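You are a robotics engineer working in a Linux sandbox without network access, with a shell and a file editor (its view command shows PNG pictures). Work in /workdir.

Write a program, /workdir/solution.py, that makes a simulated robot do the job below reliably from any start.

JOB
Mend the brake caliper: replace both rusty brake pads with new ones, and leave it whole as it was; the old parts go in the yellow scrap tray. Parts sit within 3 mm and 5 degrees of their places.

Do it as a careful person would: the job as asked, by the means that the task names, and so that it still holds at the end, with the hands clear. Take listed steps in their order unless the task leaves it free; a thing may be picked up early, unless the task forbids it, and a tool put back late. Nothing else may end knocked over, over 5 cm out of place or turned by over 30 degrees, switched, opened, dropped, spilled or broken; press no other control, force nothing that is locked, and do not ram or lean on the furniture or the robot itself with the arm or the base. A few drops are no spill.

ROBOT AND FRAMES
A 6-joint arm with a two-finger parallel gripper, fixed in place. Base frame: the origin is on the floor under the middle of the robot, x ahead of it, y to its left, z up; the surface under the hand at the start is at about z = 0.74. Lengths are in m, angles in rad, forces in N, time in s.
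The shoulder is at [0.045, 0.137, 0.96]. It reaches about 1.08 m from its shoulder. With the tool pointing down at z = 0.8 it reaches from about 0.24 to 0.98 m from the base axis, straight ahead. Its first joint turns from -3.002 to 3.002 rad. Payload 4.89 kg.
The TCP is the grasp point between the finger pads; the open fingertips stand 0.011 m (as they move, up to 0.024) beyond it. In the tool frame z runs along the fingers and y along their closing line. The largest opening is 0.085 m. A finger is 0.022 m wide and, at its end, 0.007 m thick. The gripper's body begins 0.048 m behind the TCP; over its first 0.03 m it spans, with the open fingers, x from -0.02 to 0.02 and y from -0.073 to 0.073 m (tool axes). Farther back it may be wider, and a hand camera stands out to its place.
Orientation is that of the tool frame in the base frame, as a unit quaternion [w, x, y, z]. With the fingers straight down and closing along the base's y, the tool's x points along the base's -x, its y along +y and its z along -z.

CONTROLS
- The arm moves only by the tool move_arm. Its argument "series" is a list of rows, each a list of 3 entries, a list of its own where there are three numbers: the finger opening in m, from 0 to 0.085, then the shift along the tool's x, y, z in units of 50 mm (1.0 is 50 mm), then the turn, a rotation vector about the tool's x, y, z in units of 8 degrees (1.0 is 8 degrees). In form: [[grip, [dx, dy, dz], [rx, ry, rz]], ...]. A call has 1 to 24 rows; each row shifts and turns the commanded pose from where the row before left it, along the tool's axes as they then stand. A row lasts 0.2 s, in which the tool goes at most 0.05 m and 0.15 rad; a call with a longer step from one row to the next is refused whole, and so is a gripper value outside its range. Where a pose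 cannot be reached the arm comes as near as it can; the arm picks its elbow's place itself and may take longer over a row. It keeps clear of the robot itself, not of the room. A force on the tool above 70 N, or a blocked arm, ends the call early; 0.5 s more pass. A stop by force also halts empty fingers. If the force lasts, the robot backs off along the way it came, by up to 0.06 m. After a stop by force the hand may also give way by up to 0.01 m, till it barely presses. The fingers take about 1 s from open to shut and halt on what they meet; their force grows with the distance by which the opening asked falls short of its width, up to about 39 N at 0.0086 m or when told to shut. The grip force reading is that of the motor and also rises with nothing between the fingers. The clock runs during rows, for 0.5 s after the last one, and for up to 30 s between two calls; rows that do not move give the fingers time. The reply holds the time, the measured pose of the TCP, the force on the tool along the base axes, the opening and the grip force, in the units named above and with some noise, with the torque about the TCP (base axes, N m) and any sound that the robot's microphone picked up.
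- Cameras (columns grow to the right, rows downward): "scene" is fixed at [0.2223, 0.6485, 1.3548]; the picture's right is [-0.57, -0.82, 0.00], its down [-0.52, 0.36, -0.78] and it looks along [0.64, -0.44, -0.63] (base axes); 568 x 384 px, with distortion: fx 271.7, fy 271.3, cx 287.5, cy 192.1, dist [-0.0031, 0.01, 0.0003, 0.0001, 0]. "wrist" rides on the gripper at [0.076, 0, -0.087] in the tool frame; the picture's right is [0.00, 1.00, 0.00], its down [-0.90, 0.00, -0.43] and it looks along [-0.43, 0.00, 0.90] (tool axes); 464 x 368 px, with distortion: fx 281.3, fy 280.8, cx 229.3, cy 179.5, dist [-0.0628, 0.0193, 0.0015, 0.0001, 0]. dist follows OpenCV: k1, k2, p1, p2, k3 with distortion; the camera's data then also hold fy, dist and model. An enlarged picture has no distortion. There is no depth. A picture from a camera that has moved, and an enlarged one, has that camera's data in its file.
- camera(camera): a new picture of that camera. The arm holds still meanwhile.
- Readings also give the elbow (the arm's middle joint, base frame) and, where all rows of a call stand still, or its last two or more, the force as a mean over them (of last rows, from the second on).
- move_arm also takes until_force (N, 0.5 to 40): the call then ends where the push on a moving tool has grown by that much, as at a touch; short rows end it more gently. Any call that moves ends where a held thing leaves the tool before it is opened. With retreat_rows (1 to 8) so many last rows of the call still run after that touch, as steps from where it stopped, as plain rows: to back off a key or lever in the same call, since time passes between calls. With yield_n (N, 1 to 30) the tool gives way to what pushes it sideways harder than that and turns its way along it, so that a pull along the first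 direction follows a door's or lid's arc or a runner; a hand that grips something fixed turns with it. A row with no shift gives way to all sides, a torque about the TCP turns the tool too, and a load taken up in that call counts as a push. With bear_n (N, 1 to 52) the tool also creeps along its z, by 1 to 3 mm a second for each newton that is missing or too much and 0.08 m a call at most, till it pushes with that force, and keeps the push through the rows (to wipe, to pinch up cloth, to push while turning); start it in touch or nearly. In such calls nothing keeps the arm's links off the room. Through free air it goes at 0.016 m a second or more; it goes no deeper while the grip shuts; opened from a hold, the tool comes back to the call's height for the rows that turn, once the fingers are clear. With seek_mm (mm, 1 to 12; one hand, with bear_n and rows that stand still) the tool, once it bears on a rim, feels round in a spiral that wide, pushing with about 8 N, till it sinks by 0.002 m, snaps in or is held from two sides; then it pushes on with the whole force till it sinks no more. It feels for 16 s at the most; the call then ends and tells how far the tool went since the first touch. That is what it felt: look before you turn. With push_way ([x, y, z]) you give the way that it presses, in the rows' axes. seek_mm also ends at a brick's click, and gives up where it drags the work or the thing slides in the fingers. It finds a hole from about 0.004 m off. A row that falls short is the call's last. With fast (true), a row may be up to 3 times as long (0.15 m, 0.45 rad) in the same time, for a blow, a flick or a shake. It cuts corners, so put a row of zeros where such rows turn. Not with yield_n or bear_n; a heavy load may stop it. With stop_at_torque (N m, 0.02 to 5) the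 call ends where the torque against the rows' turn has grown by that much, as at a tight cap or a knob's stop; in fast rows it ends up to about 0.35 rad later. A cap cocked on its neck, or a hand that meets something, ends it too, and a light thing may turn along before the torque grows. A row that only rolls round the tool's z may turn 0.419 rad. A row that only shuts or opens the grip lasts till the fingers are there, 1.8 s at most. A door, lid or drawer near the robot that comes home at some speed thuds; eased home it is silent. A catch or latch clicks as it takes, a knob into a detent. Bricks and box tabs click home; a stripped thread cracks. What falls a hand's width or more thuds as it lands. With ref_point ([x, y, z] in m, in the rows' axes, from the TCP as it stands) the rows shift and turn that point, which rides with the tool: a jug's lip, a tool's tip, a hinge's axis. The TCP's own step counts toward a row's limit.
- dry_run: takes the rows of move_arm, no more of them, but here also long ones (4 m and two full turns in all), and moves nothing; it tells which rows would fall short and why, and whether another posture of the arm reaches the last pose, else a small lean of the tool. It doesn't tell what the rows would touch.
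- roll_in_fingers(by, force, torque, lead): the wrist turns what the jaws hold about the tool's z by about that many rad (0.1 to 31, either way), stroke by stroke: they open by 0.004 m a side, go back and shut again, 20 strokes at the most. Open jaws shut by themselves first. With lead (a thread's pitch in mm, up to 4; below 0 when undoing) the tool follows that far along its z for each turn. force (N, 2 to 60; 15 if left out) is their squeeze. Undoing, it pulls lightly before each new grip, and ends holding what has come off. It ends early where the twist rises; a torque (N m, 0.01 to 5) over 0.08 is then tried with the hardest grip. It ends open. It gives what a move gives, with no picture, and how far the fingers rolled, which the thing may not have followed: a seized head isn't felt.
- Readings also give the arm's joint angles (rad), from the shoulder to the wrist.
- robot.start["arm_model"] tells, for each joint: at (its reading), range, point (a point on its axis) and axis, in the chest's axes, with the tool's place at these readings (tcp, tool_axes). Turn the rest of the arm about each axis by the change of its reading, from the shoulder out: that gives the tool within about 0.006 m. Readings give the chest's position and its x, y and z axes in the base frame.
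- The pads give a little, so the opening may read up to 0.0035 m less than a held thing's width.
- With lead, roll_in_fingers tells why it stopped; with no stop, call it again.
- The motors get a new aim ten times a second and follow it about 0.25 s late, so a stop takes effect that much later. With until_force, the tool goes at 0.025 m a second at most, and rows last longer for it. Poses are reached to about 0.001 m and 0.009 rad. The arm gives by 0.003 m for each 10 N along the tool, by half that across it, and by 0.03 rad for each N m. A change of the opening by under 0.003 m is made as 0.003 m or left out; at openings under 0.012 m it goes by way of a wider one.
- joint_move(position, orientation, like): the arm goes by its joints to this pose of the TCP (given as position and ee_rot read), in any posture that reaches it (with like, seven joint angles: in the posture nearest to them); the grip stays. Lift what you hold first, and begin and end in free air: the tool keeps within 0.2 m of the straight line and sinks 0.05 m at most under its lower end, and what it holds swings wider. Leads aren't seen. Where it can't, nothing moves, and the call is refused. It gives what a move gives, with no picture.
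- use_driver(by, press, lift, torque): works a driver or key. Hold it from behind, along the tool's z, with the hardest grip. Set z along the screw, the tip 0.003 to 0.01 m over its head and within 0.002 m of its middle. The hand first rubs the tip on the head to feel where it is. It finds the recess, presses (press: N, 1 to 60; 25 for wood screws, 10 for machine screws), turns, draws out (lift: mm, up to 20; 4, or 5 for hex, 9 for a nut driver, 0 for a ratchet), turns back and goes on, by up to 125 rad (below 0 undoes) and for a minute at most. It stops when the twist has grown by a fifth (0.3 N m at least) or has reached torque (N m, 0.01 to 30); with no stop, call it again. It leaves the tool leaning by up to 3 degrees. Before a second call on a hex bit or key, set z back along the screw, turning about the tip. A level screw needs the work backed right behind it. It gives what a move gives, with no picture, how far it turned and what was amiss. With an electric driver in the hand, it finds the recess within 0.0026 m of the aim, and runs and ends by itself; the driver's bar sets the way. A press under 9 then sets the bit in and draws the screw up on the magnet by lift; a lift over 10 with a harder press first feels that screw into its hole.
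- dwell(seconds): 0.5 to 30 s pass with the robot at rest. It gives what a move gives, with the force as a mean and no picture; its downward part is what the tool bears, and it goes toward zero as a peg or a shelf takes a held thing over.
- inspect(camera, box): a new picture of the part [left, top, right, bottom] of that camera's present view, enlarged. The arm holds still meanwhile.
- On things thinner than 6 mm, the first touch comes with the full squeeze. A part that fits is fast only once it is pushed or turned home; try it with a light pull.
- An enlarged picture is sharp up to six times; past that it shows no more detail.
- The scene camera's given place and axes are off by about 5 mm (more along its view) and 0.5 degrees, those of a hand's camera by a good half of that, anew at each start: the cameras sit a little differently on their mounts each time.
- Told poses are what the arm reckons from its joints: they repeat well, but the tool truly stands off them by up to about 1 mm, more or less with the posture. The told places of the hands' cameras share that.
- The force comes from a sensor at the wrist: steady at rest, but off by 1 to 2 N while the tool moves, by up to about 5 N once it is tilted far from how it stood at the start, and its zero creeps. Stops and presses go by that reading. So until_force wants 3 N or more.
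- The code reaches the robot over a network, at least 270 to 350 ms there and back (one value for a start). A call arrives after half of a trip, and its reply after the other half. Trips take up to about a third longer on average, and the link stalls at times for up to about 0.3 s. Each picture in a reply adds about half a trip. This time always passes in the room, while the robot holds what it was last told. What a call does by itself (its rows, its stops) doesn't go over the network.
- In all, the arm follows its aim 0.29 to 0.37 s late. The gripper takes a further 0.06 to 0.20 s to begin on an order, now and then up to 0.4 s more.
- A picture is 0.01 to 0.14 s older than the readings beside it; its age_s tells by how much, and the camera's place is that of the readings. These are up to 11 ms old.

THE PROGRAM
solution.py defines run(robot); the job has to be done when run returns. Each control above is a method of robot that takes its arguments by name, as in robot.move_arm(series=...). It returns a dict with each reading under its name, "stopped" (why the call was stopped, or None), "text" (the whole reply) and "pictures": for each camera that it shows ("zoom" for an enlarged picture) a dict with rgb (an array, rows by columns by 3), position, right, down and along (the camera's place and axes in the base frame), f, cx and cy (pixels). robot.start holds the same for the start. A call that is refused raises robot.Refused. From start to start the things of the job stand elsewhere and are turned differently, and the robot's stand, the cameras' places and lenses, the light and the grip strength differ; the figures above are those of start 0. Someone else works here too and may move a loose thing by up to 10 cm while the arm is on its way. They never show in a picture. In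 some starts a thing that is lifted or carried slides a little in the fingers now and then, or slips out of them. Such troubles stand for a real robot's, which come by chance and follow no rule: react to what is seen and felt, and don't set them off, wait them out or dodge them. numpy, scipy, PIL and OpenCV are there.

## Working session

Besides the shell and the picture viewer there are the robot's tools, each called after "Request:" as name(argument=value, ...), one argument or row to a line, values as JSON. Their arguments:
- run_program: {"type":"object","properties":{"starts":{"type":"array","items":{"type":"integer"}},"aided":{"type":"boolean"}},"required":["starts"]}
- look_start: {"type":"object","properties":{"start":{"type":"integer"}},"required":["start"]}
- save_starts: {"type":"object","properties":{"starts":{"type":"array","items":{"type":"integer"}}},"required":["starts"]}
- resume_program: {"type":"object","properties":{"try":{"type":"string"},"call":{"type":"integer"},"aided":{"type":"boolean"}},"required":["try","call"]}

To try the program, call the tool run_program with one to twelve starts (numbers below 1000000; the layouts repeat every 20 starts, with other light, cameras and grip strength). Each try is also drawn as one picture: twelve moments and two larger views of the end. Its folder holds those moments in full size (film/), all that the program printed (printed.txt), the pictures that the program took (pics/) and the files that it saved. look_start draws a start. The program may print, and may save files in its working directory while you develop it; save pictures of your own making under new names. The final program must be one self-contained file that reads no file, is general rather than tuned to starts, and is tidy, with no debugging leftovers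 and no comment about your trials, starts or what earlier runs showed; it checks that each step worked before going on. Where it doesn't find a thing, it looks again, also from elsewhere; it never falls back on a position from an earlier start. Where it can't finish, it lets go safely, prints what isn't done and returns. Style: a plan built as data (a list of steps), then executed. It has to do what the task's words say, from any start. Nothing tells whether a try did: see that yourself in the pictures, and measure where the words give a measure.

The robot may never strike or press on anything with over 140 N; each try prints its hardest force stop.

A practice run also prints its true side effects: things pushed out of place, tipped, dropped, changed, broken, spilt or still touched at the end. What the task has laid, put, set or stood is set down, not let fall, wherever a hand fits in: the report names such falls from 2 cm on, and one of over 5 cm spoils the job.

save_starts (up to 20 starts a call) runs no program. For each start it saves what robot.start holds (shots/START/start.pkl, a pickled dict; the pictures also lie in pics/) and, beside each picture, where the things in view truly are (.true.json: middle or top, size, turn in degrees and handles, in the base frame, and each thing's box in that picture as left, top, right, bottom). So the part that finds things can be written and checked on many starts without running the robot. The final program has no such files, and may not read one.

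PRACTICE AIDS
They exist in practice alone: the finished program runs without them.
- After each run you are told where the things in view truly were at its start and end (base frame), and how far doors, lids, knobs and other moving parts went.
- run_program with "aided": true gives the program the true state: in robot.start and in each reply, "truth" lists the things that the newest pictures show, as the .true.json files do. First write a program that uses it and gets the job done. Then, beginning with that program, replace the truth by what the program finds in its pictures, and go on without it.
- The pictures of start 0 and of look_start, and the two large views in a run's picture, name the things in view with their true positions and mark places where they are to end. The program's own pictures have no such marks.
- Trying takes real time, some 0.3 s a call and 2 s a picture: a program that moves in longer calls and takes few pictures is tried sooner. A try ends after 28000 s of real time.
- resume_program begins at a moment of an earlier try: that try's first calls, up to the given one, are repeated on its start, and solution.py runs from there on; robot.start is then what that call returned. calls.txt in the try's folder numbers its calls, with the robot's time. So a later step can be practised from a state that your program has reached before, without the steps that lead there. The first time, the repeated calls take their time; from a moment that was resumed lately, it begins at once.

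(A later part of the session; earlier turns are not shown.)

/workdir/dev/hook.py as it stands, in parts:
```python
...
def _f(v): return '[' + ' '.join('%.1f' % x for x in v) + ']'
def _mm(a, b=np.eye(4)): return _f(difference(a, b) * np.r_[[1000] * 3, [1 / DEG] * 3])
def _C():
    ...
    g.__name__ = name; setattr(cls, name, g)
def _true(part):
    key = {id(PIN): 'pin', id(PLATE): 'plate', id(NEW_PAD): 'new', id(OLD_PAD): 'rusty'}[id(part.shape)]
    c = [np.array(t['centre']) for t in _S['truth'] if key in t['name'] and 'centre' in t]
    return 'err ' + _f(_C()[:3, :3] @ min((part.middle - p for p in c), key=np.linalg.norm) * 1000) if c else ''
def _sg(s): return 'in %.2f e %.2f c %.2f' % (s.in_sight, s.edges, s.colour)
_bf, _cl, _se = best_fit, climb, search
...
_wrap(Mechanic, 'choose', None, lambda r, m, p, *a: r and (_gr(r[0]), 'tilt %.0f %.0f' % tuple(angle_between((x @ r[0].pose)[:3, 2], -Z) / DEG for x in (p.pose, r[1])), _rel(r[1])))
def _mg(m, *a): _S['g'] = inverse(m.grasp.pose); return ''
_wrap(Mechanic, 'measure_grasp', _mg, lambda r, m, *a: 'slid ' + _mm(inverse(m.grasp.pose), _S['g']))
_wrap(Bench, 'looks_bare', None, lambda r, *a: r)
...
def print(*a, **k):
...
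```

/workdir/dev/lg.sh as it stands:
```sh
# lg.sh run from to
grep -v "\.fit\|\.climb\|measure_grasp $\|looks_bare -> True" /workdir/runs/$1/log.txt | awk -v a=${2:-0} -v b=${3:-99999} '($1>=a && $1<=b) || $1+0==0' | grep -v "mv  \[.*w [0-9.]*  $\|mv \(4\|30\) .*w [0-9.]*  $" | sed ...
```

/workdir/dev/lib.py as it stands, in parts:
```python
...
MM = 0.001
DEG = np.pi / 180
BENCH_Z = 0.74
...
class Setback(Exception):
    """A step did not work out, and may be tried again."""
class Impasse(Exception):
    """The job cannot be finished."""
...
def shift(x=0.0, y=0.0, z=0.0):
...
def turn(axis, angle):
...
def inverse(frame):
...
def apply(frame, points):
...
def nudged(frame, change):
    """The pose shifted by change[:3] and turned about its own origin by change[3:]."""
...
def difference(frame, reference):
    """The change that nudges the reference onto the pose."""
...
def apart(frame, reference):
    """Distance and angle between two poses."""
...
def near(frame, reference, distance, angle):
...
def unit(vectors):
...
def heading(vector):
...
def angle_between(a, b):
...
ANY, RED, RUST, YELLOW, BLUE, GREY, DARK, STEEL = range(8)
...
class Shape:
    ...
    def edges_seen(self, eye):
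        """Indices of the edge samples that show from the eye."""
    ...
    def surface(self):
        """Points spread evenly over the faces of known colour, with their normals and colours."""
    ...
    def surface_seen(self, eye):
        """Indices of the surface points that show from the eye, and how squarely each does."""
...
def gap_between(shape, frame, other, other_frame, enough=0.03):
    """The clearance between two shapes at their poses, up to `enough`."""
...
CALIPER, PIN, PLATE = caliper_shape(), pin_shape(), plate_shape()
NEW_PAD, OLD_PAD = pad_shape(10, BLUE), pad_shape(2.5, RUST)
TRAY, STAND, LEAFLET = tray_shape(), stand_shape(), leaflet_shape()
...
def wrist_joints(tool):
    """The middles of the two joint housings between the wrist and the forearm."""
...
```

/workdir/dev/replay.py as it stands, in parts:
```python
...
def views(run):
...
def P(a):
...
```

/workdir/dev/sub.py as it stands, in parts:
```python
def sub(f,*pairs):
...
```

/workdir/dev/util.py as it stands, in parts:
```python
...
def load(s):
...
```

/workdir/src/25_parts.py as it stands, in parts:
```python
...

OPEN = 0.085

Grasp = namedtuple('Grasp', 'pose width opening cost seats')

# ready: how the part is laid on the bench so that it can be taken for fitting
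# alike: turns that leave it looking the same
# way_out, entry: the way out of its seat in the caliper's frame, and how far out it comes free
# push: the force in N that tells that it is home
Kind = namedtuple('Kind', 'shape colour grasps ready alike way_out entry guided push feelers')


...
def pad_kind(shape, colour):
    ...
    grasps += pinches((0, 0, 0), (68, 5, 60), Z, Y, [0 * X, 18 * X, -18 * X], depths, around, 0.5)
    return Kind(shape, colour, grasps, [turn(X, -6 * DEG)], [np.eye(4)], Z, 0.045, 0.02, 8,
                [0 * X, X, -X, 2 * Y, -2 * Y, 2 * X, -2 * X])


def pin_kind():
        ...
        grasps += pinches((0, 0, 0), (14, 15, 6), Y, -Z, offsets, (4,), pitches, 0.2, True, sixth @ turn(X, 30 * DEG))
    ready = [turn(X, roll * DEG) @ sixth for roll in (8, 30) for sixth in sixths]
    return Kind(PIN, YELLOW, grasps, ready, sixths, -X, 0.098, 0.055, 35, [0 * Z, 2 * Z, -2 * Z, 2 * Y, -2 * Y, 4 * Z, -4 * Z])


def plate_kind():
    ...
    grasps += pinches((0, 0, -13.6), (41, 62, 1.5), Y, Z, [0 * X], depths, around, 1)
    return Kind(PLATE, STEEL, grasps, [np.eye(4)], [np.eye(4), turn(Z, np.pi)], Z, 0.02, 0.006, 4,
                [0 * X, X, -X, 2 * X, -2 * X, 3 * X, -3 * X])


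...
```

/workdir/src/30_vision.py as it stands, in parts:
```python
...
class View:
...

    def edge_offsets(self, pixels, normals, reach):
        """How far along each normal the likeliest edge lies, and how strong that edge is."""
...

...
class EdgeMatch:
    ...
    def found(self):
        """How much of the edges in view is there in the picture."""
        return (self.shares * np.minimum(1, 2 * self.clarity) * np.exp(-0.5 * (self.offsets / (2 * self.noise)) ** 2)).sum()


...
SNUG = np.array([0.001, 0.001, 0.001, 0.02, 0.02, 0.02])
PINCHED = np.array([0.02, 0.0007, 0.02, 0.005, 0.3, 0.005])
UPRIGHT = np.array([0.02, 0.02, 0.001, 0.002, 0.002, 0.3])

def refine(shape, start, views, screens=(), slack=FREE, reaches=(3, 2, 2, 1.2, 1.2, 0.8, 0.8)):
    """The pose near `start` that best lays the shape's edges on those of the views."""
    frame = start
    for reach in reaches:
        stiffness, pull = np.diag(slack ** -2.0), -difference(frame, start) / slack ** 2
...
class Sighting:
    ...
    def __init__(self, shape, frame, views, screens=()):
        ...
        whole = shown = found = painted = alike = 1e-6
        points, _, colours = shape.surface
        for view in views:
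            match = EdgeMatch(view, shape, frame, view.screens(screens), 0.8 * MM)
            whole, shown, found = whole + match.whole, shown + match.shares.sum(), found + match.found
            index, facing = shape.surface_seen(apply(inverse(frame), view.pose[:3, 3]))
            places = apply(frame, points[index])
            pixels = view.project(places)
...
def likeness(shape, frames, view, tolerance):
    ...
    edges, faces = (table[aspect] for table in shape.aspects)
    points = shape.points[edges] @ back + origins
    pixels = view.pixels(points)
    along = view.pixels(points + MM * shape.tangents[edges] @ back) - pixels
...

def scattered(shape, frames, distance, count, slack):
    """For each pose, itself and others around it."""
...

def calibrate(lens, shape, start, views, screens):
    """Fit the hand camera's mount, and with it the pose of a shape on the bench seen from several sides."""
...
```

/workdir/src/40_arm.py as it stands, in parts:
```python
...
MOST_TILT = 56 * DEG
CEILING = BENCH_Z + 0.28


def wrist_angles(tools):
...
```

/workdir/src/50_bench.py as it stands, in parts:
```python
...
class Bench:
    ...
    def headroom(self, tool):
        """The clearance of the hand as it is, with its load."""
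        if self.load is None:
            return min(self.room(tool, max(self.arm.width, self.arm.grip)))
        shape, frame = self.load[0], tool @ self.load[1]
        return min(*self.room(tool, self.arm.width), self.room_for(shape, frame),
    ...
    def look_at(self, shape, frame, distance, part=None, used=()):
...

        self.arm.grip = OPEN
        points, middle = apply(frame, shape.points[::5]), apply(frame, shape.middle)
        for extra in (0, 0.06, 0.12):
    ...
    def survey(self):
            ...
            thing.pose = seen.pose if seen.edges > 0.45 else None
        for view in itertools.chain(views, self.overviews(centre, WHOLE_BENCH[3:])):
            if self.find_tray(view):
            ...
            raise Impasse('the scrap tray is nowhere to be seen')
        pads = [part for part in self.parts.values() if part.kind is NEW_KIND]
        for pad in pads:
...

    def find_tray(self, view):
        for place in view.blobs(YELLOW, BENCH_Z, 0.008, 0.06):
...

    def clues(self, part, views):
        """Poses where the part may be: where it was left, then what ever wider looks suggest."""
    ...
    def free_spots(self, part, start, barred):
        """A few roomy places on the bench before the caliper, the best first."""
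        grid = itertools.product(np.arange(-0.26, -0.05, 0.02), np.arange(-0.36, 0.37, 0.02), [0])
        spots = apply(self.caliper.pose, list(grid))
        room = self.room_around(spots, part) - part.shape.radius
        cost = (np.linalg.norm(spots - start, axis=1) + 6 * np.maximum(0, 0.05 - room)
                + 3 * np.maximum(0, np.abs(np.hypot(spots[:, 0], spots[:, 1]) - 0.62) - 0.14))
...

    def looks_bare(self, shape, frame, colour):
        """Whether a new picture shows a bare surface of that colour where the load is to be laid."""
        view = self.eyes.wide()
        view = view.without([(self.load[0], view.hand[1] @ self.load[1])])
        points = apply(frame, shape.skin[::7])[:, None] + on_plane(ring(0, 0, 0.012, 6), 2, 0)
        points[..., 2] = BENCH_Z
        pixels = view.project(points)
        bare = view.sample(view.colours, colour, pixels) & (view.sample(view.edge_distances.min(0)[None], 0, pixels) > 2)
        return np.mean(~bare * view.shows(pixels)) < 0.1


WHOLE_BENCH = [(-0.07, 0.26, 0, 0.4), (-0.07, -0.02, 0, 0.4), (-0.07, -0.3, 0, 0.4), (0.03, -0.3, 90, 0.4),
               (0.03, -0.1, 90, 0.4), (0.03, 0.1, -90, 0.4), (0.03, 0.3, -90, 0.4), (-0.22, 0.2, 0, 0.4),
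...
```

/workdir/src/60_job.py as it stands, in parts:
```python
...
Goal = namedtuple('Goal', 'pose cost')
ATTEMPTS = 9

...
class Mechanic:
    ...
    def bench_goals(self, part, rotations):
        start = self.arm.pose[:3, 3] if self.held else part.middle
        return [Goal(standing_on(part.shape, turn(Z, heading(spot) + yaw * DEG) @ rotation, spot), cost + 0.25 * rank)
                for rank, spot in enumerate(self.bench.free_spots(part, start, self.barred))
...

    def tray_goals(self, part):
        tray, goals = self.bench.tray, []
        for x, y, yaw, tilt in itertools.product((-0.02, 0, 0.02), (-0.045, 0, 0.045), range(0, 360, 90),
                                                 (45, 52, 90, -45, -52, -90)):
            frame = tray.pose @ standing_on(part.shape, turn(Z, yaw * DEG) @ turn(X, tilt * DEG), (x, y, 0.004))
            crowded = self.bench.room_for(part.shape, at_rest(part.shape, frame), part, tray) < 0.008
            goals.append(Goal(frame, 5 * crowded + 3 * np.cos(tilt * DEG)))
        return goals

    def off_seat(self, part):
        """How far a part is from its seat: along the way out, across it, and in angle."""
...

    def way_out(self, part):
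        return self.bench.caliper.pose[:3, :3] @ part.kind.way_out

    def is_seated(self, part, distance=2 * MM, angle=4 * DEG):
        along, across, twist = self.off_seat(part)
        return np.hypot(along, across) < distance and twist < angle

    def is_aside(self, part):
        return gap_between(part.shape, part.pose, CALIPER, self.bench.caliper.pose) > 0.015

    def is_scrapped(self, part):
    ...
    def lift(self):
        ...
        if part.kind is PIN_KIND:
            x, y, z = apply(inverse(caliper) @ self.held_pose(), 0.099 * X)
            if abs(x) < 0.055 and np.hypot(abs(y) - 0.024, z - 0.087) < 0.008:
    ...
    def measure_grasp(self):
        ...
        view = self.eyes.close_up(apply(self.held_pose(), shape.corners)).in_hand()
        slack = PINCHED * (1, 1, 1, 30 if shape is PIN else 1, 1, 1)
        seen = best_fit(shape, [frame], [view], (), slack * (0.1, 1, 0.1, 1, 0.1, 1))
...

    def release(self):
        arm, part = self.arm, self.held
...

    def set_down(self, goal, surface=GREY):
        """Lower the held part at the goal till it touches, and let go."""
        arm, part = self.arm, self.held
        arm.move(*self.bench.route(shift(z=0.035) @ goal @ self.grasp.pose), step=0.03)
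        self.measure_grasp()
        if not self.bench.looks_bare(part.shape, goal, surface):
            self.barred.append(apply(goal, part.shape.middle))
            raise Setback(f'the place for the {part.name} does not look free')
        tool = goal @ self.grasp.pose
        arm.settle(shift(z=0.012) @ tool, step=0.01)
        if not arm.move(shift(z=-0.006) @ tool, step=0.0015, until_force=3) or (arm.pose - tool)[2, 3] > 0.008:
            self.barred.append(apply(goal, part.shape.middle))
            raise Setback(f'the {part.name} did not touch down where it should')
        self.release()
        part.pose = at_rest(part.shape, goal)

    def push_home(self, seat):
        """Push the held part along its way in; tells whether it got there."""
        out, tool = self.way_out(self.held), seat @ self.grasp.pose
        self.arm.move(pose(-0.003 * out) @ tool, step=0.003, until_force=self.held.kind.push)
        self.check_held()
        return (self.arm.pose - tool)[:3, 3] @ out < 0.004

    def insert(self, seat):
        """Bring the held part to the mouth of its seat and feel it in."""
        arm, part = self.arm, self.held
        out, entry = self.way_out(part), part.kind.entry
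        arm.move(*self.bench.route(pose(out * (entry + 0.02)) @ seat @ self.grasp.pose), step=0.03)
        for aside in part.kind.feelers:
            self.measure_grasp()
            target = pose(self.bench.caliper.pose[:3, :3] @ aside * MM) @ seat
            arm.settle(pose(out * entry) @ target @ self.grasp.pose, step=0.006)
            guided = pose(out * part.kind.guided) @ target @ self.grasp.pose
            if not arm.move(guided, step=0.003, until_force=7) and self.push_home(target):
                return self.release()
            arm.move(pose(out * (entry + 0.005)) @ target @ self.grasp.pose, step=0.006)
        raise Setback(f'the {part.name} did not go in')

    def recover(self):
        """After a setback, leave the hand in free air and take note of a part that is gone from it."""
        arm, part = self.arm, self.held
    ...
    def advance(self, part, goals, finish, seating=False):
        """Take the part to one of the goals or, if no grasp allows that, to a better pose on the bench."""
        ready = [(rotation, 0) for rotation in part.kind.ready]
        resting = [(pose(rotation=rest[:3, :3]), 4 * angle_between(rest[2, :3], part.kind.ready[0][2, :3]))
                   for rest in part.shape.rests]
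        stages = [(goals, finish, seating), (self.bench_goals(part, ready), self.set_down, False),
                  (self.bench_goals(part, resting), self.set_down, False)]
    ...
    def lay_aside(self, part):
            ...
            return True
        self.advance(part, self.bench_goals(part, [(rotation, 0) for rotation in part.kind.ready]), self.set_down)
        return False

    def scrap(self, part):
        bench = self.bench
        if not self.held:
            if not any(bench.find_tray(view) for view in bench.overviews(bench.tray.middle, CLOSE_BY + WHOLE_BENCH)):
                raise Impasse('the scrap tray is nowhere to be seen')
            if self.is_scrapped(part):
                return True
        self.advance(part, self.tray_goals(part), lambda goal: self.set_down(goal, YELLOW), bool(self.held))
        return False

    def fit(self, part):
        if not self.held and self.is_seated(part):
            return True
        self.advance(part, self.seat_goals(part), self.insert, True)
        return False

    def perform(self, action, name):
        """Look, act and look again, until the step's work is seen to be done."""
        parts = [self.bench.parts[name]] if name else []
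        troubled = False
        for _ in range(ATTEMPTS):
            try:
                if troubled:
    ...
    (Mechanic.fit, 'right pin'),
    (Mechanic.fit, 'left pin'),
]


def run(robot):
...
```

View /workdir/a.png

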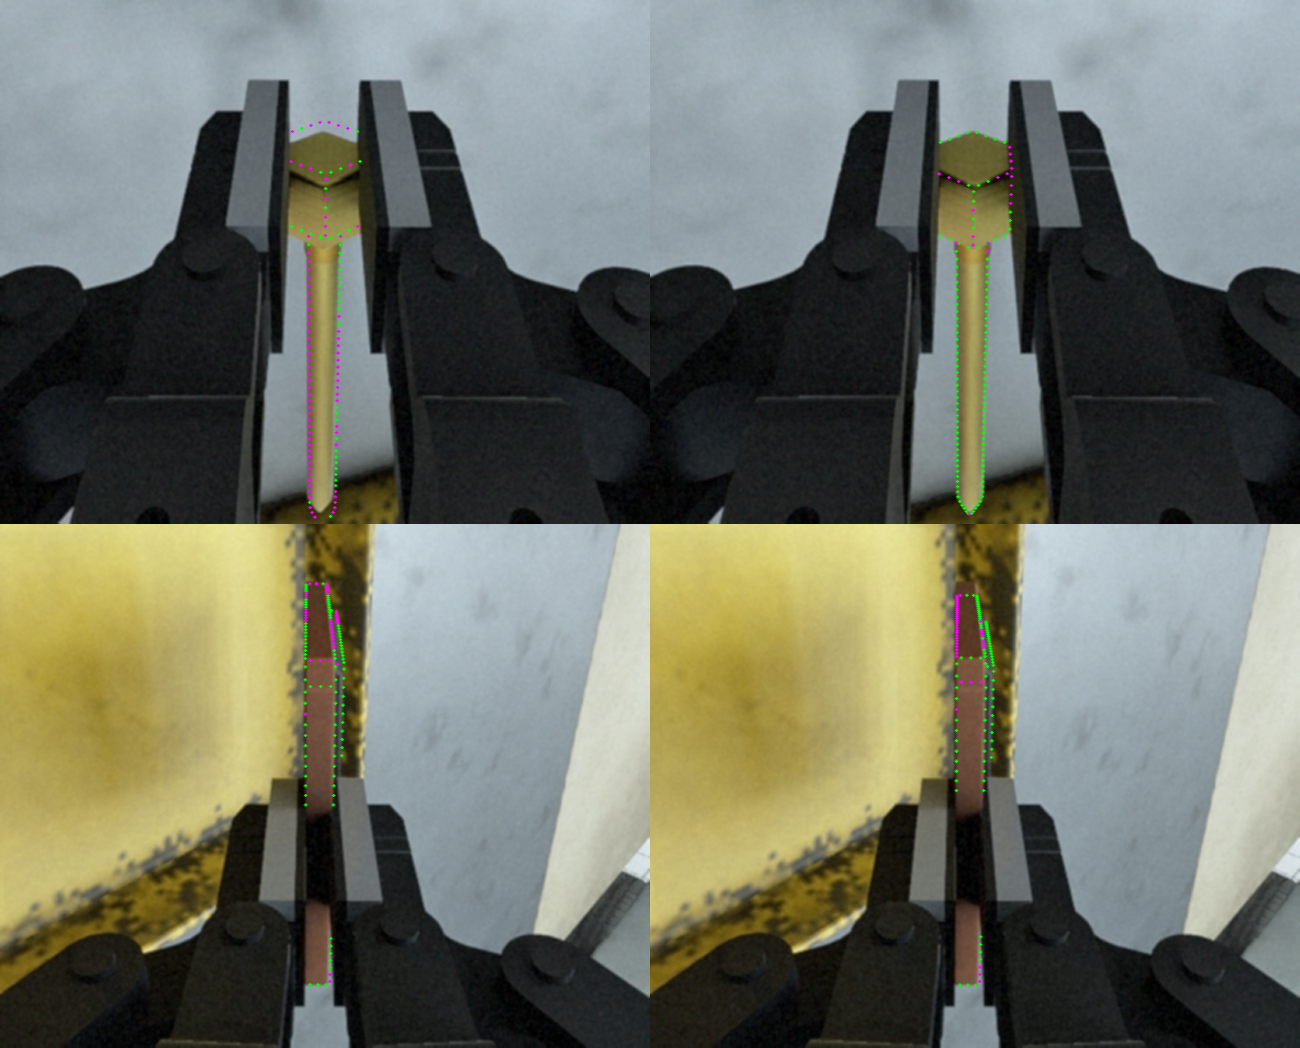

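```bash
cd /workdir/dev && export OMP_NUM_THREADS=1 && cp -r ../src ../src_v1 && cat > e1.py <<'E'
from sub import *
sub('30_vision.py',
("""        \"\"\"How much of the edges in view is there in the picture.\"\"\"
        return (self.shares * np.minimum(1, 2 * self.clarity) * np.exp(-0.5 * (self.offsets / (2 * self.noise)) ** 2)).sum()
""","""        \"\"\"How much of each sample is there in the picture.\"\"\"
        return self.shares * np.minimum(1, 2 * self.clarity) * np.exp(-(self.offsets / self.noise) ** 2 / 8)
"""),
("found + match.found\n","found + match.found.sum()\n"),
("PINCHED = np.array([0.02, 0.0007, 0.02, 0.005, 0.3, 0.005])","PINCHED = np.array([0.003, 0.0005, 0.003, 0.005, 0.07, 0.005])"),
('''def refine(shape, start, views, screens=(), slack=FREE, reaches=(3, 2, 2, 1.2, 1.2, 0.8, 0.8)):
    """The pose near `start` that best lays the shape's edges on those of the views."""
    frame = start
    for reach in reaches:''','''def refine(shape, start, views, screens=(), slack=FREE, jolt=np.zeros(6)):
    """The pose near `start` that best lays the shape's edges on those of the views."""
    frame = nudged(start, jolt)
    for reach in (3, 2, 2, 1.2, 1.2, 0.8, 0.8):'''),
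('''def calibrate(''','''def fit_between_fingers(shape, expected, view):
    """The pose of a held shape in the tool's frame, judged by the edges that move when it slides."""
    def merit(frame):
        match = EdgeMatch(view, shape, frame, view.screens(()), 0.8 * MM)
        telling = 1.05 - unit(match.by_pose[:, :3])[:, 1] ** 2
        return (telling @ match.found / (telling @ match.shares + 1) + 0.3 * Sighting(shape, frame, [view]).colour
                - 0.04 * np.linalg.norm(difference(frame, expected) / slack))

    slack = PINCHED * (1, 1, 1, 30 if shape is PIN else 1, 1, 1)
    jolts = RANDOM.normal(size=(50, 6)) * slack * np.linspace(0, 2.5, 50)[:, None] * (1, 0, 1, 0.5, 1, 0)
    return max((refine(shape, expected, [view], (), slack, jolt) for jolt in jolts), key=merit)


def calibrate('''))

sub('25_parts.py',
('''# ready: how the part is laid on the bench so that it can be taken for fitting
# alike: turns that leave it looking the same
# way_out, entry: the way out of its seat in the caliper's frame, and how far out it comes free
# push: the force in N that tells that it is home
Kind = namedtuple('Kind', 'shape colour grasps ready alike way_out entry guided push feelers')
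''','''# ready: turns, each with a cost, in which the part is laid on the bench so that it can be taken for fitting
# alike: turns that leave it looking the same
# way_in: its poses on the way into its seat, as moves from there along the caliper's axes
# push: the force in N that tells that it is home
# feelers: shifts of the way in, in mm, that are tried in turn
Kind = namedtuple('Kind', 'shape colour grasps ready alike way_in push feelers')
'''),
('''    return Kind(shape, colour, grasps, [turn(X, -6 * DEG)], [np.eye(4)], Z, 0.045, 0.02, 8,
''','''    return Kind(shape, colour, grasps, [(turn(X, -7 * DEG), 0)], [np.eye(4)], [shift(z=0.045), shift(z=0.008)], 7,
'''),
('''    ready = [turn(X, roll * DEG) @ sixth for roll in (8, 30) for sixth in sixths]
    return Kind(PIN, YELLOW, grasps, ready, sixths, -X, 0.098, 0.055, 35, [0 * Z, 2 * Z, -2 * Z, 2 * Y, -2 * Y, 4 * Z, -4 * Z])
''','''        grasps += pinches((45, 0, 0), (80, 6, 4), Y, -Z, [-22 * X, 0 * X, 25 * X], (2.2,), (-20, 0, 20), 1, False,
                          sixth @ turn(X, 30 * DEG))
    ready = [(turn(X, roll * DEG) @ sixth, 0) for roll in (8, 30) for sixth in sixths]
    return Kind(PIN, YELLOW, grasps, ready, sixths, [shift(-0.098), shift(-0.078)], 35,
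                [0 * Z, 2 * Z, -2 * Z, 2 * Y, -2 * Y, 4 * Z, -4 * Z])
'''),
('''    return Kind(PLATE, STEEL, grasps, [np.eye(4)], [np.eye(4), turn(Z, np.pi)], Z, 0.02, 0.006, 4,
                [0 * X, X, -X, 2 * X, -2 * X, 3 * X, -3 * X])
''','''    ready = [(turn(axis, tilt * DEG), abs(tilt) / 8) for axis in (X, Y) for tilt in (-45, -35, -20, 20, 35, 45)]
    # The pads lean inward, so one end goes in first and pushes its pad aside.
    way_in = [shift(x * MM, 0, z * MM) @ turn(Y, tilt * DEG) @ shift(z=14.3 * MM)
              for x, z, tilt in ((-3, 9, 10), (-3, 0, 10), (1.6, 0, 10), (1.6, -4, 0), (0, -8, 0))]
    return Kind(PLATE, STEEL, grasps, [(np.eye(4), 0), *ready], [np.eye(4), turn(Z, np.pi)], way_in, 4,
                [0 * X, X, -X, 1.5 * Z, 2 * X, -2 * X])
'''))

between('50_bench.py','    def looks_bare(','WHOLE_BENCH = ','''    def looks_bare(self, shape, frame, colour):
        """Whether a new picture shows nothing but a surface of that colour where the load is to be laid."""
        view = self.eyes.wide()
        view = view.without([(self.load[0], view.hand[1] @ self.load[1]), *self.screens(self.tray)])
        points = apply(frame, shape.surface[0][::5])
        points[:, 2] = points[:, 2].min()
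        pixels = view.project(points)
        shown = view.shows(pixels) & ~view.hidden(points, self.screens(), -MM)
        return np.mean(shown & ~view.sample(view.colours, colour, pixels)) < 0.15


''')
sub('50_bench.py',("np.arange(-0.26, -0.05, 0.02)","np.arange(-0.21, -0.05, 0.02)"),
("6 * np.maximum(0, 0.05 - room)","6 * np.maximum(0, 0.05 - room) + 5 * (room < 0.01)"))

sub('60_job.py',
("ATTEMPTS = 9","ATTEMPTS = 16"),
("(-0.02, 0, 0.02), (-0.045, 0, 0.045)","(-0.02, 0, 0.02), (-0.046, 0.046)"),
("""            crowded = self.bench.room_for(part.shape, at_rest(part.shape, frame), part, tray) < 0.008
            goals.append(Goal(frame, 5 * crowded + 3 * np.cos(tilt * DEG)))
""","""            middle = apply(at_rest(part.shape, frame), part.shape.middle)
            crowded = max(0, 0.05 - self.bench.room_around(middle[None], part, tray)[0])
            goals.append(Goal(frame, 100 * crowded + 3 * np.cos(tilt * DEG)))
"""),
("@ part.kind.way_out","@ unit(part.kind.way_in[-1][:3, 3])"),
("        return gap_between(part.shape, part.pose, CALIPER, self.bench.caliper.pose) > 0.015\n",
"""        return all(gap_between(part.shape, part.pose, thing.shape, thing.pose) > 0.01
                   for thing in (self.bench.caliper, self.bench.tray))
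"""))
between('60_job.py','    def off_seat(','    def way_out','''    def nearest_seat(self, part):
        return min((goal.pose for goal in self.seat_goals(part)), key=lambda each: apart(each, part.pose)[1])

''')
between('60_job.py','        along, across, twist = self.off_seat(part)','    def is_aside','''        middle = pose(part.shape.middle)
        return near(part.pose @ middle, self.nearest_seat(part) @ middle, distance, angle)

''')
between('60_job.py','        slack = PINCHED * ','    def release','''        self.hold(self.grasp._replace(pose=inverse(fit_between_fingers(shape, frame, view))))

''')
between('60_job.py','    def set_down(','    def recover','''    def set_down(self, goal, surface=GREY):
        """Lower the held part at the goal till it touches, and let go."""
        arm, part = self.arm, self.held
        arm.move(*self.bench.route(shift(z=0.06) @ goal @ self.grasp.pose), step=0.03)
        self.measure_grasp()
        tool = goal @ self.grasp.pose
        if (not self.bench.looks_bare(part.shape, goal, surface)
                or arm.move(shift(z=0.015) @ tool, step=0.005, until_force=4)
                or not arm.move(shift(z=-0.01) @ tool, step=0.0015, until_force=3)):
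            self.barred.append(apply(goal, part.shape.middle))
            raise Setback(f'the place for the {part.name} is not as expected')
        self.release()
        part.pose = at_rest(part.shape, part.pose)

    def push_home(self, seat):
        """Push the held part along its way in, and ease off; tells whether it got there."""
        arm, push = self.arm, self.held.kind.push
        out, tool = self.way_out(self.held), seat @ self.grasp.pose
        arm.move(pose(-out * (0.002 + GIVE * push)) @ tool, step=0.002, until_force=push)
        short = (arm.pose - tool)[:3, 3] @ out
        arm.move(pose(out * (short + 0.3 * MM)) @ tool, step=0.003)
        self.check_held()
        return short < 0.004

    def insert(self, seat):
        """Bring the held part to the mouth of its seat and feel it in."""
        def tools(target):
            axes = pose(target[:3, 3], self.bench.caliper.pose[:3, :3])
            return [axes @ move @ inverse(axes) @ target @ self.grasp.pose for move in part.kind.way_in]

        arm, part = self.arm, self.held
        arm.move(*self.bench.route(pose(0.02 * self.way_out(part)) @ tools(seat)[0]), step=0.03)
        for aside in part.kind.feelers:
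            self.measure_grasp()
            target = pose(self.bench.caliper.pose[:3, :3] @ aside * MM) @ seat
            mouth, *inside = tools(target)
            arm.settle(mouth, step=0.006)
            if not any(arm.move(tool, step=0.003, until_force=8) for tool in inside) and self.push_home(target):
                return self.release()
            arm.move(pose(0.005 * self.way_out(part)) @ mouth, step=0.006)
        raise Setback(f'the {part.name} did not go in')

    def adjust(self, part):
        """Ease a part that is nearly in its seat the rest of the way; tells whether it could be gripped."""
        seat = self.nearest_seat(part)
        choice = self.choose(part, [Goal(seat, 0)], True)
        if choice:
            self.grip(part, choice[0])
            self.push_home(seat)
            self.release()
        return bool(choice)

''')
sub('60_job.py',
("        ready = [(rotation, 0) for rotation in part.kind.ready]\n",""),
("part.kind.ready[0][2, :3]","part.kind.ready[0][0][2, :3]"),
("self.bench_goals(part, ready)","self.bench_goals(part, part.kind.ready)"),
("self.bench_goals(part, [(rotation, 0) for rotation in part.kind.ready])","self.bench_goals(part, part.kind.ready)"))
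sub('40_arm.py',("CEILING = BENCH_Z + 0.28\n","CEILING = BENCH_Z + 0.28\nGIVE = 0.15 * MM\n"))
E
python e1.py; cat > t_inh.py <<'E'
from replay import *
V,C,R=views('008_start0')
for i,sh,nom in ((63,PIN,'-9 0 21 0 180 0'),(100,PIN,'-9 0 21 0 180 0'),(131,PLATE,'0 0 29.5 0 180 0'),(185,OLD_PAD,'0 0 41.4 0 180 0'),(268,OLD_PAD,'0 0 41.4 180 0 0'),(335,NEW_PAD,'0 0 37.4 180 0 0'),(391,NEW_PAD,'0 0 37.4 0 180 0'),(466,PLATE,'0 0 29.5 0 180 0')):
    v=V(i).in_hand(); fr=P(nom); t=time.time()
    f=fit_between_fingers(sh,fr,v)
    print(i,dmm(f,fr).round(1),round(time.time()-t,1))
    for d in ([5,0,0,0,0,0],[0,0,-6,0,0,0],[-3,0,-4,0,7,0],[2,0,-3,0,-10,0]):
        g=fit_between_fingers(sh,nudged(fr,np.array(d)*np.r_[[1e-3]*3,[DEG]*3]),v)
        print('      ',d,dmm(g,f).round(1)[[0,2,4]])
E
python t_inh.py
```

```text
63 [-0.6 -0.3  0.8 -0.1 -0.7  0.1] 1.8
       [5, 0, 0, 0, 0, 0] [ 2.6 -2.8  1.1]
       [0, 0, -6, 0, 0, 0] [ 2.9 -4.5  1.9]
       [-3, 0, -4, 0, 7, 0] [ 0.8 -1.1  8.1]
       [2, 0, -3, 0, -10, 0] [ 1.2 -1.6 -5.3]
100 [-2.  -0.3 -0.4  2.2  5.1  0.1] 1.8
       [5, 0, 0, 0, 0, 0] [ 1.3 -1.7 -4.7]
       [0, 0, -6, 0, 0, 0] [ 3.  -4.4 -3. ]
       [-3, 0, -4, 0, 7, 0] [ 1.  -1.3  5.2]
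       [2, 0, -3, 0, -10, 0] [  2.   -2.1 -14.8]
131 [-0.1 -0.3  0.6  0.   0.4  0. ] 2.9
       [5, 0, 0, 0, 0, 0] [ 0.1 -0.2  0.2]
       [0, 0, -6, 0, 0, 0] [ 1.6 -4.4 -0.3]
       [-3, 0, -4, 0, 7, 0] [ 0.2 -0.4  0.5]
       [2, 0, -3, 0, -10, 0] [ 2.  -2.1 -9.3]
185 [ 0.1 -0.1 -0.4  0.1  1.2 -0.1] 1.8
       [5, 0, 0, 0, 0, 0] [ 3.9 -0.3  3.4]
       [0, 0, -6, 0, 0, 0] [ 3.1 -2.6 -1. ]
       [-3, 0, -4, 0, 7, 0] [ 0.2 -1.2  4.8]
       [2, 0, -3, 0, -10, 0] [ 3.1 -1.9 -7.3]
268 [-0.3 -0.   1.4 -0.   0.3 -0. ] 0.8
       [5, 0, 0, 0, 0, 0] [ 0.3 -0.6  0. ]
       [0, 0, -6, 0, 0, 0] [ 0.8 -6.1 -2. ]
       [-3, 0, -4, 0, 7, 0] [-0.5 -3.4  4.6]
       [2, 0, -3, 0, -10, 0] [  4.   -3.1 -11. ]
335 [ 0.1 -0.1  0.9 -0.1  0.7  0. ] 0.9
       [5, 0, 0, 0, 0, 0] [ 0.3 -1.  -0.2]
       [0, 0, -6, 0, 0, 0] [ 0.4 -4.6 -3. ]
       [-3, 0, -4, 0, 7, 0] [ 0.2 -1.4 -0.3]
       [2, 0, -3, 0, -10, 0] [  5.8  -2.3 -13.5]
391 [-0.3 -0.1 -0.2 -0.1  1.2 -0. ] 1.2
       [5, 0, 0, 0, 0, 0] [ 2.3 -1.5  0.9]
       [0, 0, -6, 0, 0, 0] [-0.7 -3.4 -2.9]
       [-3, 0, -4, 0, 7, 0] [ 0.4 -1.6 -0.3]
       [2, 0, -3, 0, -10, 0] [  5.5  -2.7 -13.5]
466 [ 0.5 -0.3  0.6  0.  -0.2  0.1] 1.3
       [5, 0, 0, 0, 0, 0] [ 0.1 -0.1  0.1]
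       [0, 0, -6, 0, 0, 0] [ 0.2 -1.1  1.9]
       [-3, 0, -4, 0, 7, 0] [ 0.3 -1.3  2.1]
       [2, 0, -3, 0, -10, 0] [ 1.6 -2.2 -8.9]
```

```bash
cd /workdir/dev && export OMP_NUM_THREADS=1 && cat > e2.py <<'E'
from sub import *
sub('30_vision.py',
('''def refine(shape, start, views, screens=(), slack=FREE, jolt=np.zeros(6)):
    """The pose near `start` that best lays the shape's edges on those of the views."""
    frame = nudged(start, jolt)
''','''def refine(shape, start, views, screens=(), slack=FREE):
    """The pose near `start` that best lays the shape's edges on those of the views."""
    frame = start
'''),
('''    def edge_offsets(''','''    def on_edges(self, points, tangents, tolerance):
        """How well edge samples in the camera's frame lie on edges, and how a mm along each shows."""
        pixels = self.pixels(points)
        along = self.pixels(points + MM * tangents) - pixels
        sector = np.rint(np.arctan2(-along[..., 0], along[..., 1]) * 8 / np.pi).astype(int) % 8
        width = np.maximum(1, tolerance * self.focal[0] / np.maximum(points[..., 2], 0.05))
        closeness = 1 / (1 + (self.sample(self.edge_distances, sector, pixels) / width) ** 2)
        return (closeness - 0.3) * self.shows(pixels), along

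    def on_colours(self, points, colours):
        """How well points in the camera's frame show in their colours."""
        pixels = self.pixels(points)
        return (self.sample(self.colours, colours, pixels) - 0.5) * TELLING[colours] * self.shows(pixels)

    def edge_offsets('''))
between('30_vision.py','    points = shape.points[edges] @ back + origins\n','def scattered','''    points, _, colours = shape.surface
    outline, _ = view.on_edges(shape.points[edges] @ back + origins, shape.tangents[edges] @ back, tolerance)
    return outline.mean(1) + view.on_colours(points[faces] @ back + origins, colours[faces]).mean(1)


''')
between('30_vision.py','def fit_between_fingers(','def calibrate(','''def fit_between_fingers(shape, expected, view):
    """The pose of a held shape in the tool's frame that explains the most of the picture."""
    def merits(frames, tolerance):
        relative = inverse(view.pose) @ frames
        back, origins = relative[:, :3, :3].swapaxes(1, 2), relative[:, None, :3, 3]
        outline, along = view.on_edges(shape.points[edges] @ back + origins, shape.tangents[edges] @ back, tolerance)
        lengths = shape.lengths[edges] * np.linalg.norm(along * (K1, 1), axis=-1)
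        places = points[faces] @ back + origins
        areas = np.maximum(0, -(places * (normals[faces] @ back)).sum(-1)) / places[..., 2] ** 3
        slid = np.sqrt(((shape.corners @ (frames - start)[:, :3, :3].swapaxes(1, 2)
                         + (frames - start)[:, None, :3, 3]) ** 2).sum(-1).mean(-1))
        return ((outline * lengths).sum(1) / lengths[0].sum() - K2 * slid
                + K3 * (view.on_colours(places, colours[faces]) * areas).sum(1) / areas[0].sum())

    slack = PINCHED * (1, 1, 1, 30 if shape is PIN else 1, 1, 1)
    start = refine(shape, expected, [view], (), slack * (0.05, 1, 0.05, 1, 0.05, 1))
    eye = apply(inverse(start), view.pose[:3, 3])
    edges, (faces, _), (points, normals, colours) = shape.edges_seen(eye), shape.surface_seen(eye), shape.surface
    frames = start[None]
    for step, tries, keep in ((5, 3000, 100), (2, 15, 60), (1.5, 20, 40), (1, 25, 20), (0.5, 40, 10), (0.3, 50, 1)):
        frames = np.array([start, *scattered(shape, frames, step * MM, tries, slack)])
        frames = frames[np.argsort(-merits(frames, max(K4, 0.4 * step) * MM))[:keep]]
    return frames[0]


K1, K2, K3, K4 = 3, 3, 1, 0.4


''')
sub('30_vision.py',("PINCHED = np.array([0.003, 0.0005, 0.003, 0.005, 0.07, 0.005])","PINCHED = np.array([0.02, 0.0005, 0.02, 0.005, 0.3, 0.005])"))
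E
python e2.py; cat > t_inh.py <<'E'
from replay import *
V,C,R=views('008_start0')
cases=((63,PIN,'-9 0 21 0 180 0'),(100,PIN,'-9 0 21 0 180 0'),(131,PLATE,'0 0 29.5 0 180 0'),(185,OLD_PAD,'0 0 41.4 0 180 0'),(268,OLD_PAD,'0 0 41.4 180 0 0'),(335,NEW_PAD,'0 0 37.4 180 0 0'),(391,NEW_PAD,'0 0 37.4 0 180 0'),(466,PLATE,'0 0 29.5 0 180 0'))
for K in ((3,3,1,.4),(6,3,1,.4),(3,6,1,.4)):
  lib.K1,lib.K2,lib.K3,lib.K4=K; print(K)
  for i,sh,nom in cases:
    v=V(i).in_hand(); fr=P(nom); t=time.time()
    f=fit_between_fingers(sh,fr,v); out=[i,dmm(f,fr).round(1)[[0,2,4]],round(time.time()-t,1),'|']
    for d in ([5,0,0,0,0,0],[0,0,-6,0,0,0],[-3,0,-4,0,7,0],[2,0,-3,0,-10,0]):
        g=fit_between_fingers(sh,nudged(fr,np.array(d)*np.r_[[1e-3]*3,[DEG]*3]),v)
        out.append(dmm(g,f).round(1)[[0,2,4]])
    print(*out)
E
python t_inh.py
```

```text
(3, 3, 1, 0.4)
63 [-1.3  1.7 -1. ] 1.5 | [-0.3  0.4 -0.2] [-0.1  0.2  0.3] [-0.4  0.5  0.5] [-0.7  1.  -2.1]
100 [-2.6  0.4  2.2] 1.2 | [-0.5  0.6 -3.2] [-0.2  0.2 -4.2] [-0.3  0.3 -0.2] [-0.9  1.2 -5.4]
131 [-0.3  0.8  0.4] 1.7 | [ 0.9 -0.9 -0.1] [-0.7  1.3 -1. ] [-0.3  0.6 -0.5] [-0.2  0.5 -0.2]
185 [-1.6 -5.6 20.9] 0.4 | [ 0.2 -0.6  1.3] [ 0.4 -1.6  2.4] [ 0.4 -1.4  2.3] [ 0.  -0.4  1.2]
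268 [-1.9  1.9  6. ] 0.4 | [-0.1  0.2 -0.1] [-0.1  0.2 -0.5] [-0.8 -4.7 14.4] [-0.  -0.1 -0.5]
335 [-0.1  3.4  0.6] 0.4 | [-0.5  0.3  0.8] [-0.5  0.4  1.1] [ 0.  -0.1 -0. ] [-0.1 -0.1 -0.2]
391 [-0.6  0.8  0.2] 0.4 | [ 0.3 -0.7  1.3] [ 0.6 -0.8  0.4] [ 0.2 -0.4 -0. ] [ 0.6 -1.5  0.1]
466 [ 0.7  0.4 -0.4] 0.9 | [ 0.1 -0.3  0.5] [-0.   0.1  0. ] [-0.3  0.6 -0.4] [ 0.1 -0.4  0.5]
(6, 3, 1, 0.4)
63 [-1.6  2.  -0.8] 1.1 | [ 0.4 -0.5 -0.2] [-0.1  0.1 -0.3] [-0.2  0.2 -0.4] [ 0.  -0.  -0.1]
100 [-3.   0.9 -0.2] 1.5 | [ 0.   0.2 -0.9] [ 0.1 -0.  -0.3] [ 0.2 -0.1  2.3] [-0.1  0.3  2.1]
131 [-0.4  0.9  0.5] 1.5 | [-0.1  0.2 -0.3] [-0.5  1.  -0.8] [-0.3  0.5 -0.7] [-0.3  0.5 -0.5]
185 [-1.4 -6.7 23.1] 0.7 | [ 0.1 -0.1 -0. ] [-0.   0.5 -1.1] [ 0.  -0.   0.1] [ 0.4 -1.8 -2.3]
268 [-0.4  1.8  0.4] 0.7 | [-2.2 -4.4 20.1] [-2.2 -4.6 20.3] [-2.1 -4.7 20.1] [ 0.1 -0.7 -0.2]
335 [-0.2  3.4  0.5] 0.6 | [-0.5  0.2  1. ] [-0.1  0.1 -0.1] [-0.5  0.3  0.9] [-0.2  0.4 -0.1]
391 [-1.4  1.3 -0.7] 0.8 | [ 0.8 -0.6  0.8] [ 0.8 -0.6  0.8] [ 1.4 -1.2  1.2] [-0.  -0.3 -0.1]
466 [ 0.5  0.7 -0.4] 1.7 | [ 0.  -0.1 -0. ] [-0.   0.   0.1] [-0.1  0.  -0.3] [-0.1  0.1 -0.2]
(3, 6, 1, 0.4)
63 [-1.   1.3 -0.7] 1.6 | [-0.3  0.4 -0.6] [-0.6  0.8 -0.4] [-0.9  1.2 -0.2] [ 0.3 -0.4 -2.7]
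100 [-3.3  1.3  1.9] 1.5 | [ 0.4 -0.5 -2.6] [-0.3  0.4 -3.2] [-0.3  0.5 -0.2] [ 0.1 -0.1 -5.6]
131 [-0.4  0.9  0.4] 1.4 | [ 0.8 -0.7  0. ] [ 1.5 -2.6  1.9] [-0.4  0.8 -0.6] [-0.2  0.3 -0.7]
185 [ 0.6 -0.4  0.2] 0.6 | [-1.9 -6.4 23.1] [ -0.6 -11.1  17.9] [-2.1 -5.3 21.4] [ 1.9 -1.4 -4.4]
268 [-2.1  2.3  5.7] 0.6 | [ 0.1 -0.  -0.1] [ 3.2 -6.7 -6.6] [-0.8 -0.9  5.6] [ 1.6 -0.8 -5.4]
335 [-0.1  3.5  0.6] 0.8 | [-0.  -0.1 -0. ] [ 0.1 -0.5 -0.1] [-0.4 -0.1  1.1] [ 0.1 -0.5 -0.1]
391 [-0.2  0.   0.5] 0.7 | [ 0.1 -0.1  0.1] [ 0.2 -0.7 -0.1] [ 0.4 -1.1  0. ] [ 0.1 -0.3 -0.4]
466 [0.8 0.1 0.1] 1.6 | [-0.  -0.1 -0.1] [-0.2  0.5 -0.4] [-0.1  0.3 -0.5] [-0.1  0.  -0.1]
```

```bash
cd /workdir/dev && export OMP_NUM_THREADS=1 && cat > e3.py <<'E'
from sub import *
sub('30_vision.py',("K1, K2, K3, K4 = 3, 3, 1, 0.4","K1, K2, K3, K4 = 4, 8, 1, 0.4"))
sub('25_parts.py',
("""    ready = [(turn(X, roll * DEG) @ sixth, 0)""","""    # The pin is fitted only from grasps that leave its tip in sight of the hand's camera.
    tips = [apply(inverse(grasp.pose), PIN_TIP) for grasp in grasps]
    grasps = [grasp._replace(seats=grasp.seats and x < 0 and z > 0.04) for grasp, (x, _, z) in zip(grasps, tips)]
    ready = [(turn(X, roll * DEG) @ sixth, 0)"""),
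("OPEN = 0.085\n","OPEN = 0.085\nPIN_TIP = 0.099 * X\n"))
sub('50_bench.py',
("""        self.arm.grip = OPEN
        for forward""","""        if self.load is None:
            self.arm.grip = OPEN
        for forward"""))
between('60_job.py','        return [Goal(standing_on(part.shape, turn(Z, heading(spot)','    def tray_goals','''        as_seated = heading((self.bench.caliper.pose @ part.seat)[:3, 0])
        return [Goal(standing_on(part.shape, turn(Z, as_seated + yaw * DEG) @ rotation, spot),
                     cost + 0.25 * rank + abs(yaw) / 120)
                for rank, spot in enumerate(self.bench.free_spots(part, start, self.barred))
                for yaw in range(-180, 180, 30) for rotation, cost in rotations]

''')
sub('60_job.py',("0.099 * X","PIN_TIP"),
("            goals.append(Goal(frame, 100 * crowded + 3 * np.cos(tilt * DEG)))\n",
"""            refused = sum(np.linalg.norm(apply(frame, part.shape.middle) - spot) < 0.03 for spot in self.barred)
            goals.append(Goal(frame, 100 * crowded + 2 * refused + 3 * np.cos(tilt * DEG)))
"""),
("""        resting = [(pose(rotation=rest[:3, :3]), 4 * angle_between(rest[2, :3], part.kind.ready[0][0][2, :3]))
                   for rest in part.shape.rests]
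""","""        resting = [(turn(Z, RANDOM.uniform(-np.pi, np.pi)) @ pose(rotation=rest[:3, :3]), 4 * angle_between(rest[2, :3], Z))
                   for rest in part.shape.rests]
"""))
between('60_job.py','    def scrap(','    def perform','''    def scrap(self, part):
        self.bench.find_tray(self.bench.overviews(self.bench.tray.middle, CLOSE_BY + WHOLE_BENCH))
        if not self.held and self.is_scrapped(part):
            return True
        self.advance(part, self.tray_goals(part), lambda goal: self.set_down(goal, YELLOW))
        return False

    def fit(self, part):
        if not self.held and self.is_seated(part):
            return True
        if self.held or not self.adjust(part):
            self.advance(part, self.seat_goals(part), self.insert, True)
        return False

    def check(self, part):
        if self.is_seated(part, 2.5 * MM):
            return True
        if not self.adjust(part):
            raise Impasse(f'the {part.name} is out of its place')
        return False

''')
between('60_job.py','''        seat = self.nearest_seat(part)
        choice''','        if choice:\n            self.grip','''        seat = self.nearest_seat(part)
        choice = self.is_seated(part, 7 * MM, 10 * DEG) and self.choose(part, [Goal(seat, 0)], True)
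''')
sub('60_job.py',("    (Mechanic.fit, 'left pin'),\n","""    (Mechanic.fit, 'left pin'),
    (Mechanic.check, 'plate'),
    (Mechanic.check, 'right pin'),
"""),("        troubled = False\n        for _ in range(ATTEMPTS)","        troubled, self.barred = False, []\n        for _ in range(ATTEMPTS)"))
between('50_bench.py','        for view in itertools.chain(views, self.overviews(centre, WHOLE_BENCH[3:])):','        pads = [','''        self.find_tray(itertools.chain(views, self.overviews(centre, WHOLE_BENCH[3:])))
''')
between('50_bench.py','    def find_tray(','    def clues','''    def find_tray(self, views):
        for view in views:
            for place in view.blobs(YELLOW, BENCH_Z, 0.008, 0.06):
                seen = search(TRAY, place, 0.08, [view], self.screens(self.tray), upright=True, count=3000)
                if seen.in_sight > 0.45 and seen.edges > 0.45 and seen.colour > 0.75:
                    self.tray.pose = shift(*seen.pose[:2, 3], BENCH_Z) @ turn(Z, heading(seen.pose[:3, 0]))
                    return
        raise Impasse('the scrap tray is nowhere to be seen')

''')
sub('/workdir/dev/hook.py',
("def _true(part):\n","def _true(part, frame=None):\n    middle = part.middle if frame is None else apply(frame, part.shape.middle)\n"),
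("""    c = [np.array(t['centre']) for t in _S['truth'] if key in t['name'] and 'centre' in t]
    return 'err ' + _f(_C()[:3, :3] @ min((part.middle - p for p in c), key=np.linalg.norm) * 1000) if c else ''
""","""    c = [t for t in _S['truth'] if key in t['name'] and 'centre' in t]
    if not c: return ''
    t = min(c, key=lambda t: np.linalg.norm(middle - t['centre']))
    return 'err ' + _f(_C()[:3, :3] @ (middle - t['centre']) * 1000) + ' y%s t%s' % (t.get('yaw'), t.get('tilt'))
"""),
("_mm(inverse(m.grasp.pose), _S['g']))","_mm(inverse(m.grasp.pose), _S['g']) + ' ' + _true(m.held, m.held_pose()))"),
("_S['g'] = inverse(m.grasp.pose); return ''","_S['g'] = inverse(m.grasp.pose); return '@ %s %s' % (m.held.name, _mm(_S['g']))"))
sub('/workdir/dev/lg.sh',("measure_grasp $","measure_grasp @"))
E
python e3.py; cat > t_plan.py <<'E'
from util import *
import types
rng=np.random.default_rng(int(sys.argv[1]))
def mk(C):
    m=Mechanic.__new__(Mechanic); m.held=m.grasp=None; m.barred=[]
    def reaches(*ts):
        return all(0.25<np.linalg.norm(wrist_joints(t)[1]-(0.06,0,0.96))<0.80 for t in ts)
    m.arm=types.SimpleNamespace(reaches=reaches,pose=np.eye(4))
    b=m.bench=Bench(m.arm,None); b.caliper.pose=C; b.tray.pose=C@shift(.005,.25); b.stand.pose=C@shift(-.03,-.24); b.leaflet.pose=C@shift(.15,0)
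    return m
for name in sys.argv[2].split(','):
  shape=PARTS[name][0].shape
  print(name,[(round(angle_between(r[2,:3],Z)/DEG),r[2,:3].round(1).tolist()) for r in shape.rests])
  for r in shape.rests:
    if shape is PIN and abs(r[2,0])>.9: continue
    C=shift(rng.uniform(.58,.8),rng.uniform(-.15,.15),.74)@turn(Z,rng.uniform(-.4,.4)); m=mk(C); part=m.bench.parts[name]
    while True:
        part.pose=C@shift(rng.uniform(-.22,.05),rng.uniform(-.3,.3))@turn(Z,rng.uniform(-3.14,3.14))@r
        if m.bench.room_for(shape,part.pose,part)>0.002: break
    out=['room %.0f'%(1000*m.bench.room_for(shape,part.pose,part)),str(r[2,:3].round(1))]; t=time.time(); done=[]
    def grip(p,g): out.append('w%.0f/%.0f'%(g.width*1000,angle_between((p.pose@g.pose)[:3,2],-Z)/DEG)); m.g=g
    def sd(goal):
        part.pose=at_rest(shape,goal); out.append('/%.0f ->%.0f=%.0f'%(angle_between((goal@m.g.pose)[:3,2],-Z)/DEG,angle_between(goal[2,:3],Z)/DEG,angle_between(part.pose[2,:3],Z)/DEG))
    m.grip=grip; m.lift=lambda:0; m.set_down=sd; m.insert=lambda g:(done.append(1),out.append('/%.0f SEAT'%(angle_between((g@m.g.pose)[:3,2],-Z)/DEG)))
    try:
        for k in range(5):
            m.advance(part,m.seat_goals(part),m.insert,True)
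            if done: break
    except Setback as e: out.append('FAIL')
    print(' '.join(out),'%.0fs'%(time.time()-t),flush=True)
E
python t_plan.py 0 "plate,left pin" > p1.txt 2>&1 & python t_plan.py 1 "far new pad" > p2.txt 2>&1; wait; cat p1.txt p2.txt
```

```text
plate [(131, [0.0, 0.8, -0.7]), (0, [0.0, 0.0, 1.0]), (180, [0.0, 0.0, -1.0]), (131, [0.0, -0.8, -0.7])]
room 30 [ 0.   0.8 -0.7] w62/41 /55 ->35=0 w12/0 /0 SEAT 0s
room 30 [0. 0. 1.] w12/0 /0 SEAT 0s
room 30 [ 0.  0. -1.] w62/30 /19 ->131=131 w62/41 /55 ->35=0 w12/0 /0 SEAT 1s
room 20 [ 0.  -0.8 -0.7] w62/4 /4 ->131=131 w62/41 /55 ->35=0 w12/0 /0 SEAT 1s
left pin [(90, [1.0, 0.0, 0.0]), (90, [-0.0, 1.0, -0.0]), (90, [-0.0, -1.0, -0.0]), (30, [-0.0, 0.5, 0.9]), (150, [-0.0, 0.5, -0.9]), (30, [-0.0, -0.5, 0.9]), (150, [-0.0, -0.5, -0.9]), (90, [-1.0, 0.0, 0.0])]
room 6 [-0.  1. -0.] w6/2 /0 ->90=90 w15/13 /33 SEAT 0s
room 30 [-0. -1. -0.] w15/2 /0 ->90=90 w15/2 /0 ->90=90 w15/2 /0 ->90=90 w15/2 /0 ->90=90 w15/2 /0 ->90=90 1s
room 30 [-0.   0.5  0.9] w15/13 /33 SEAT 0s
room 11 [-0.   0.5 -0.9] w15/13 /33 SEAT 0s
room 22 [-0.  -0.5  0.9] w15/13 /33 SEAT 0s
room 3 [-0.  -0.5 -0.9] FAIL 1s
far new pad [(90, [0.0, 1.0, 0.0]), (9, [0.0, -0.1, 1.0]), (90, [0.0, -1.0, 0.0])]
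room 30 [0. 1. 0.] w60/0 /0 ->90=90 w60/0 /0 ->90=90 w60/0 /0 ->90=90 w75/0 /0 ->90=90 w60/0 /0 ->90=90 2s
room 4 [ 0.  -0.1  1. ] w5/9 /0 SEAT 0s
room 28 [ 0. -1.  0.] w75/45 /38 ->7=9 w5/9 /0 SEAT 2s
```

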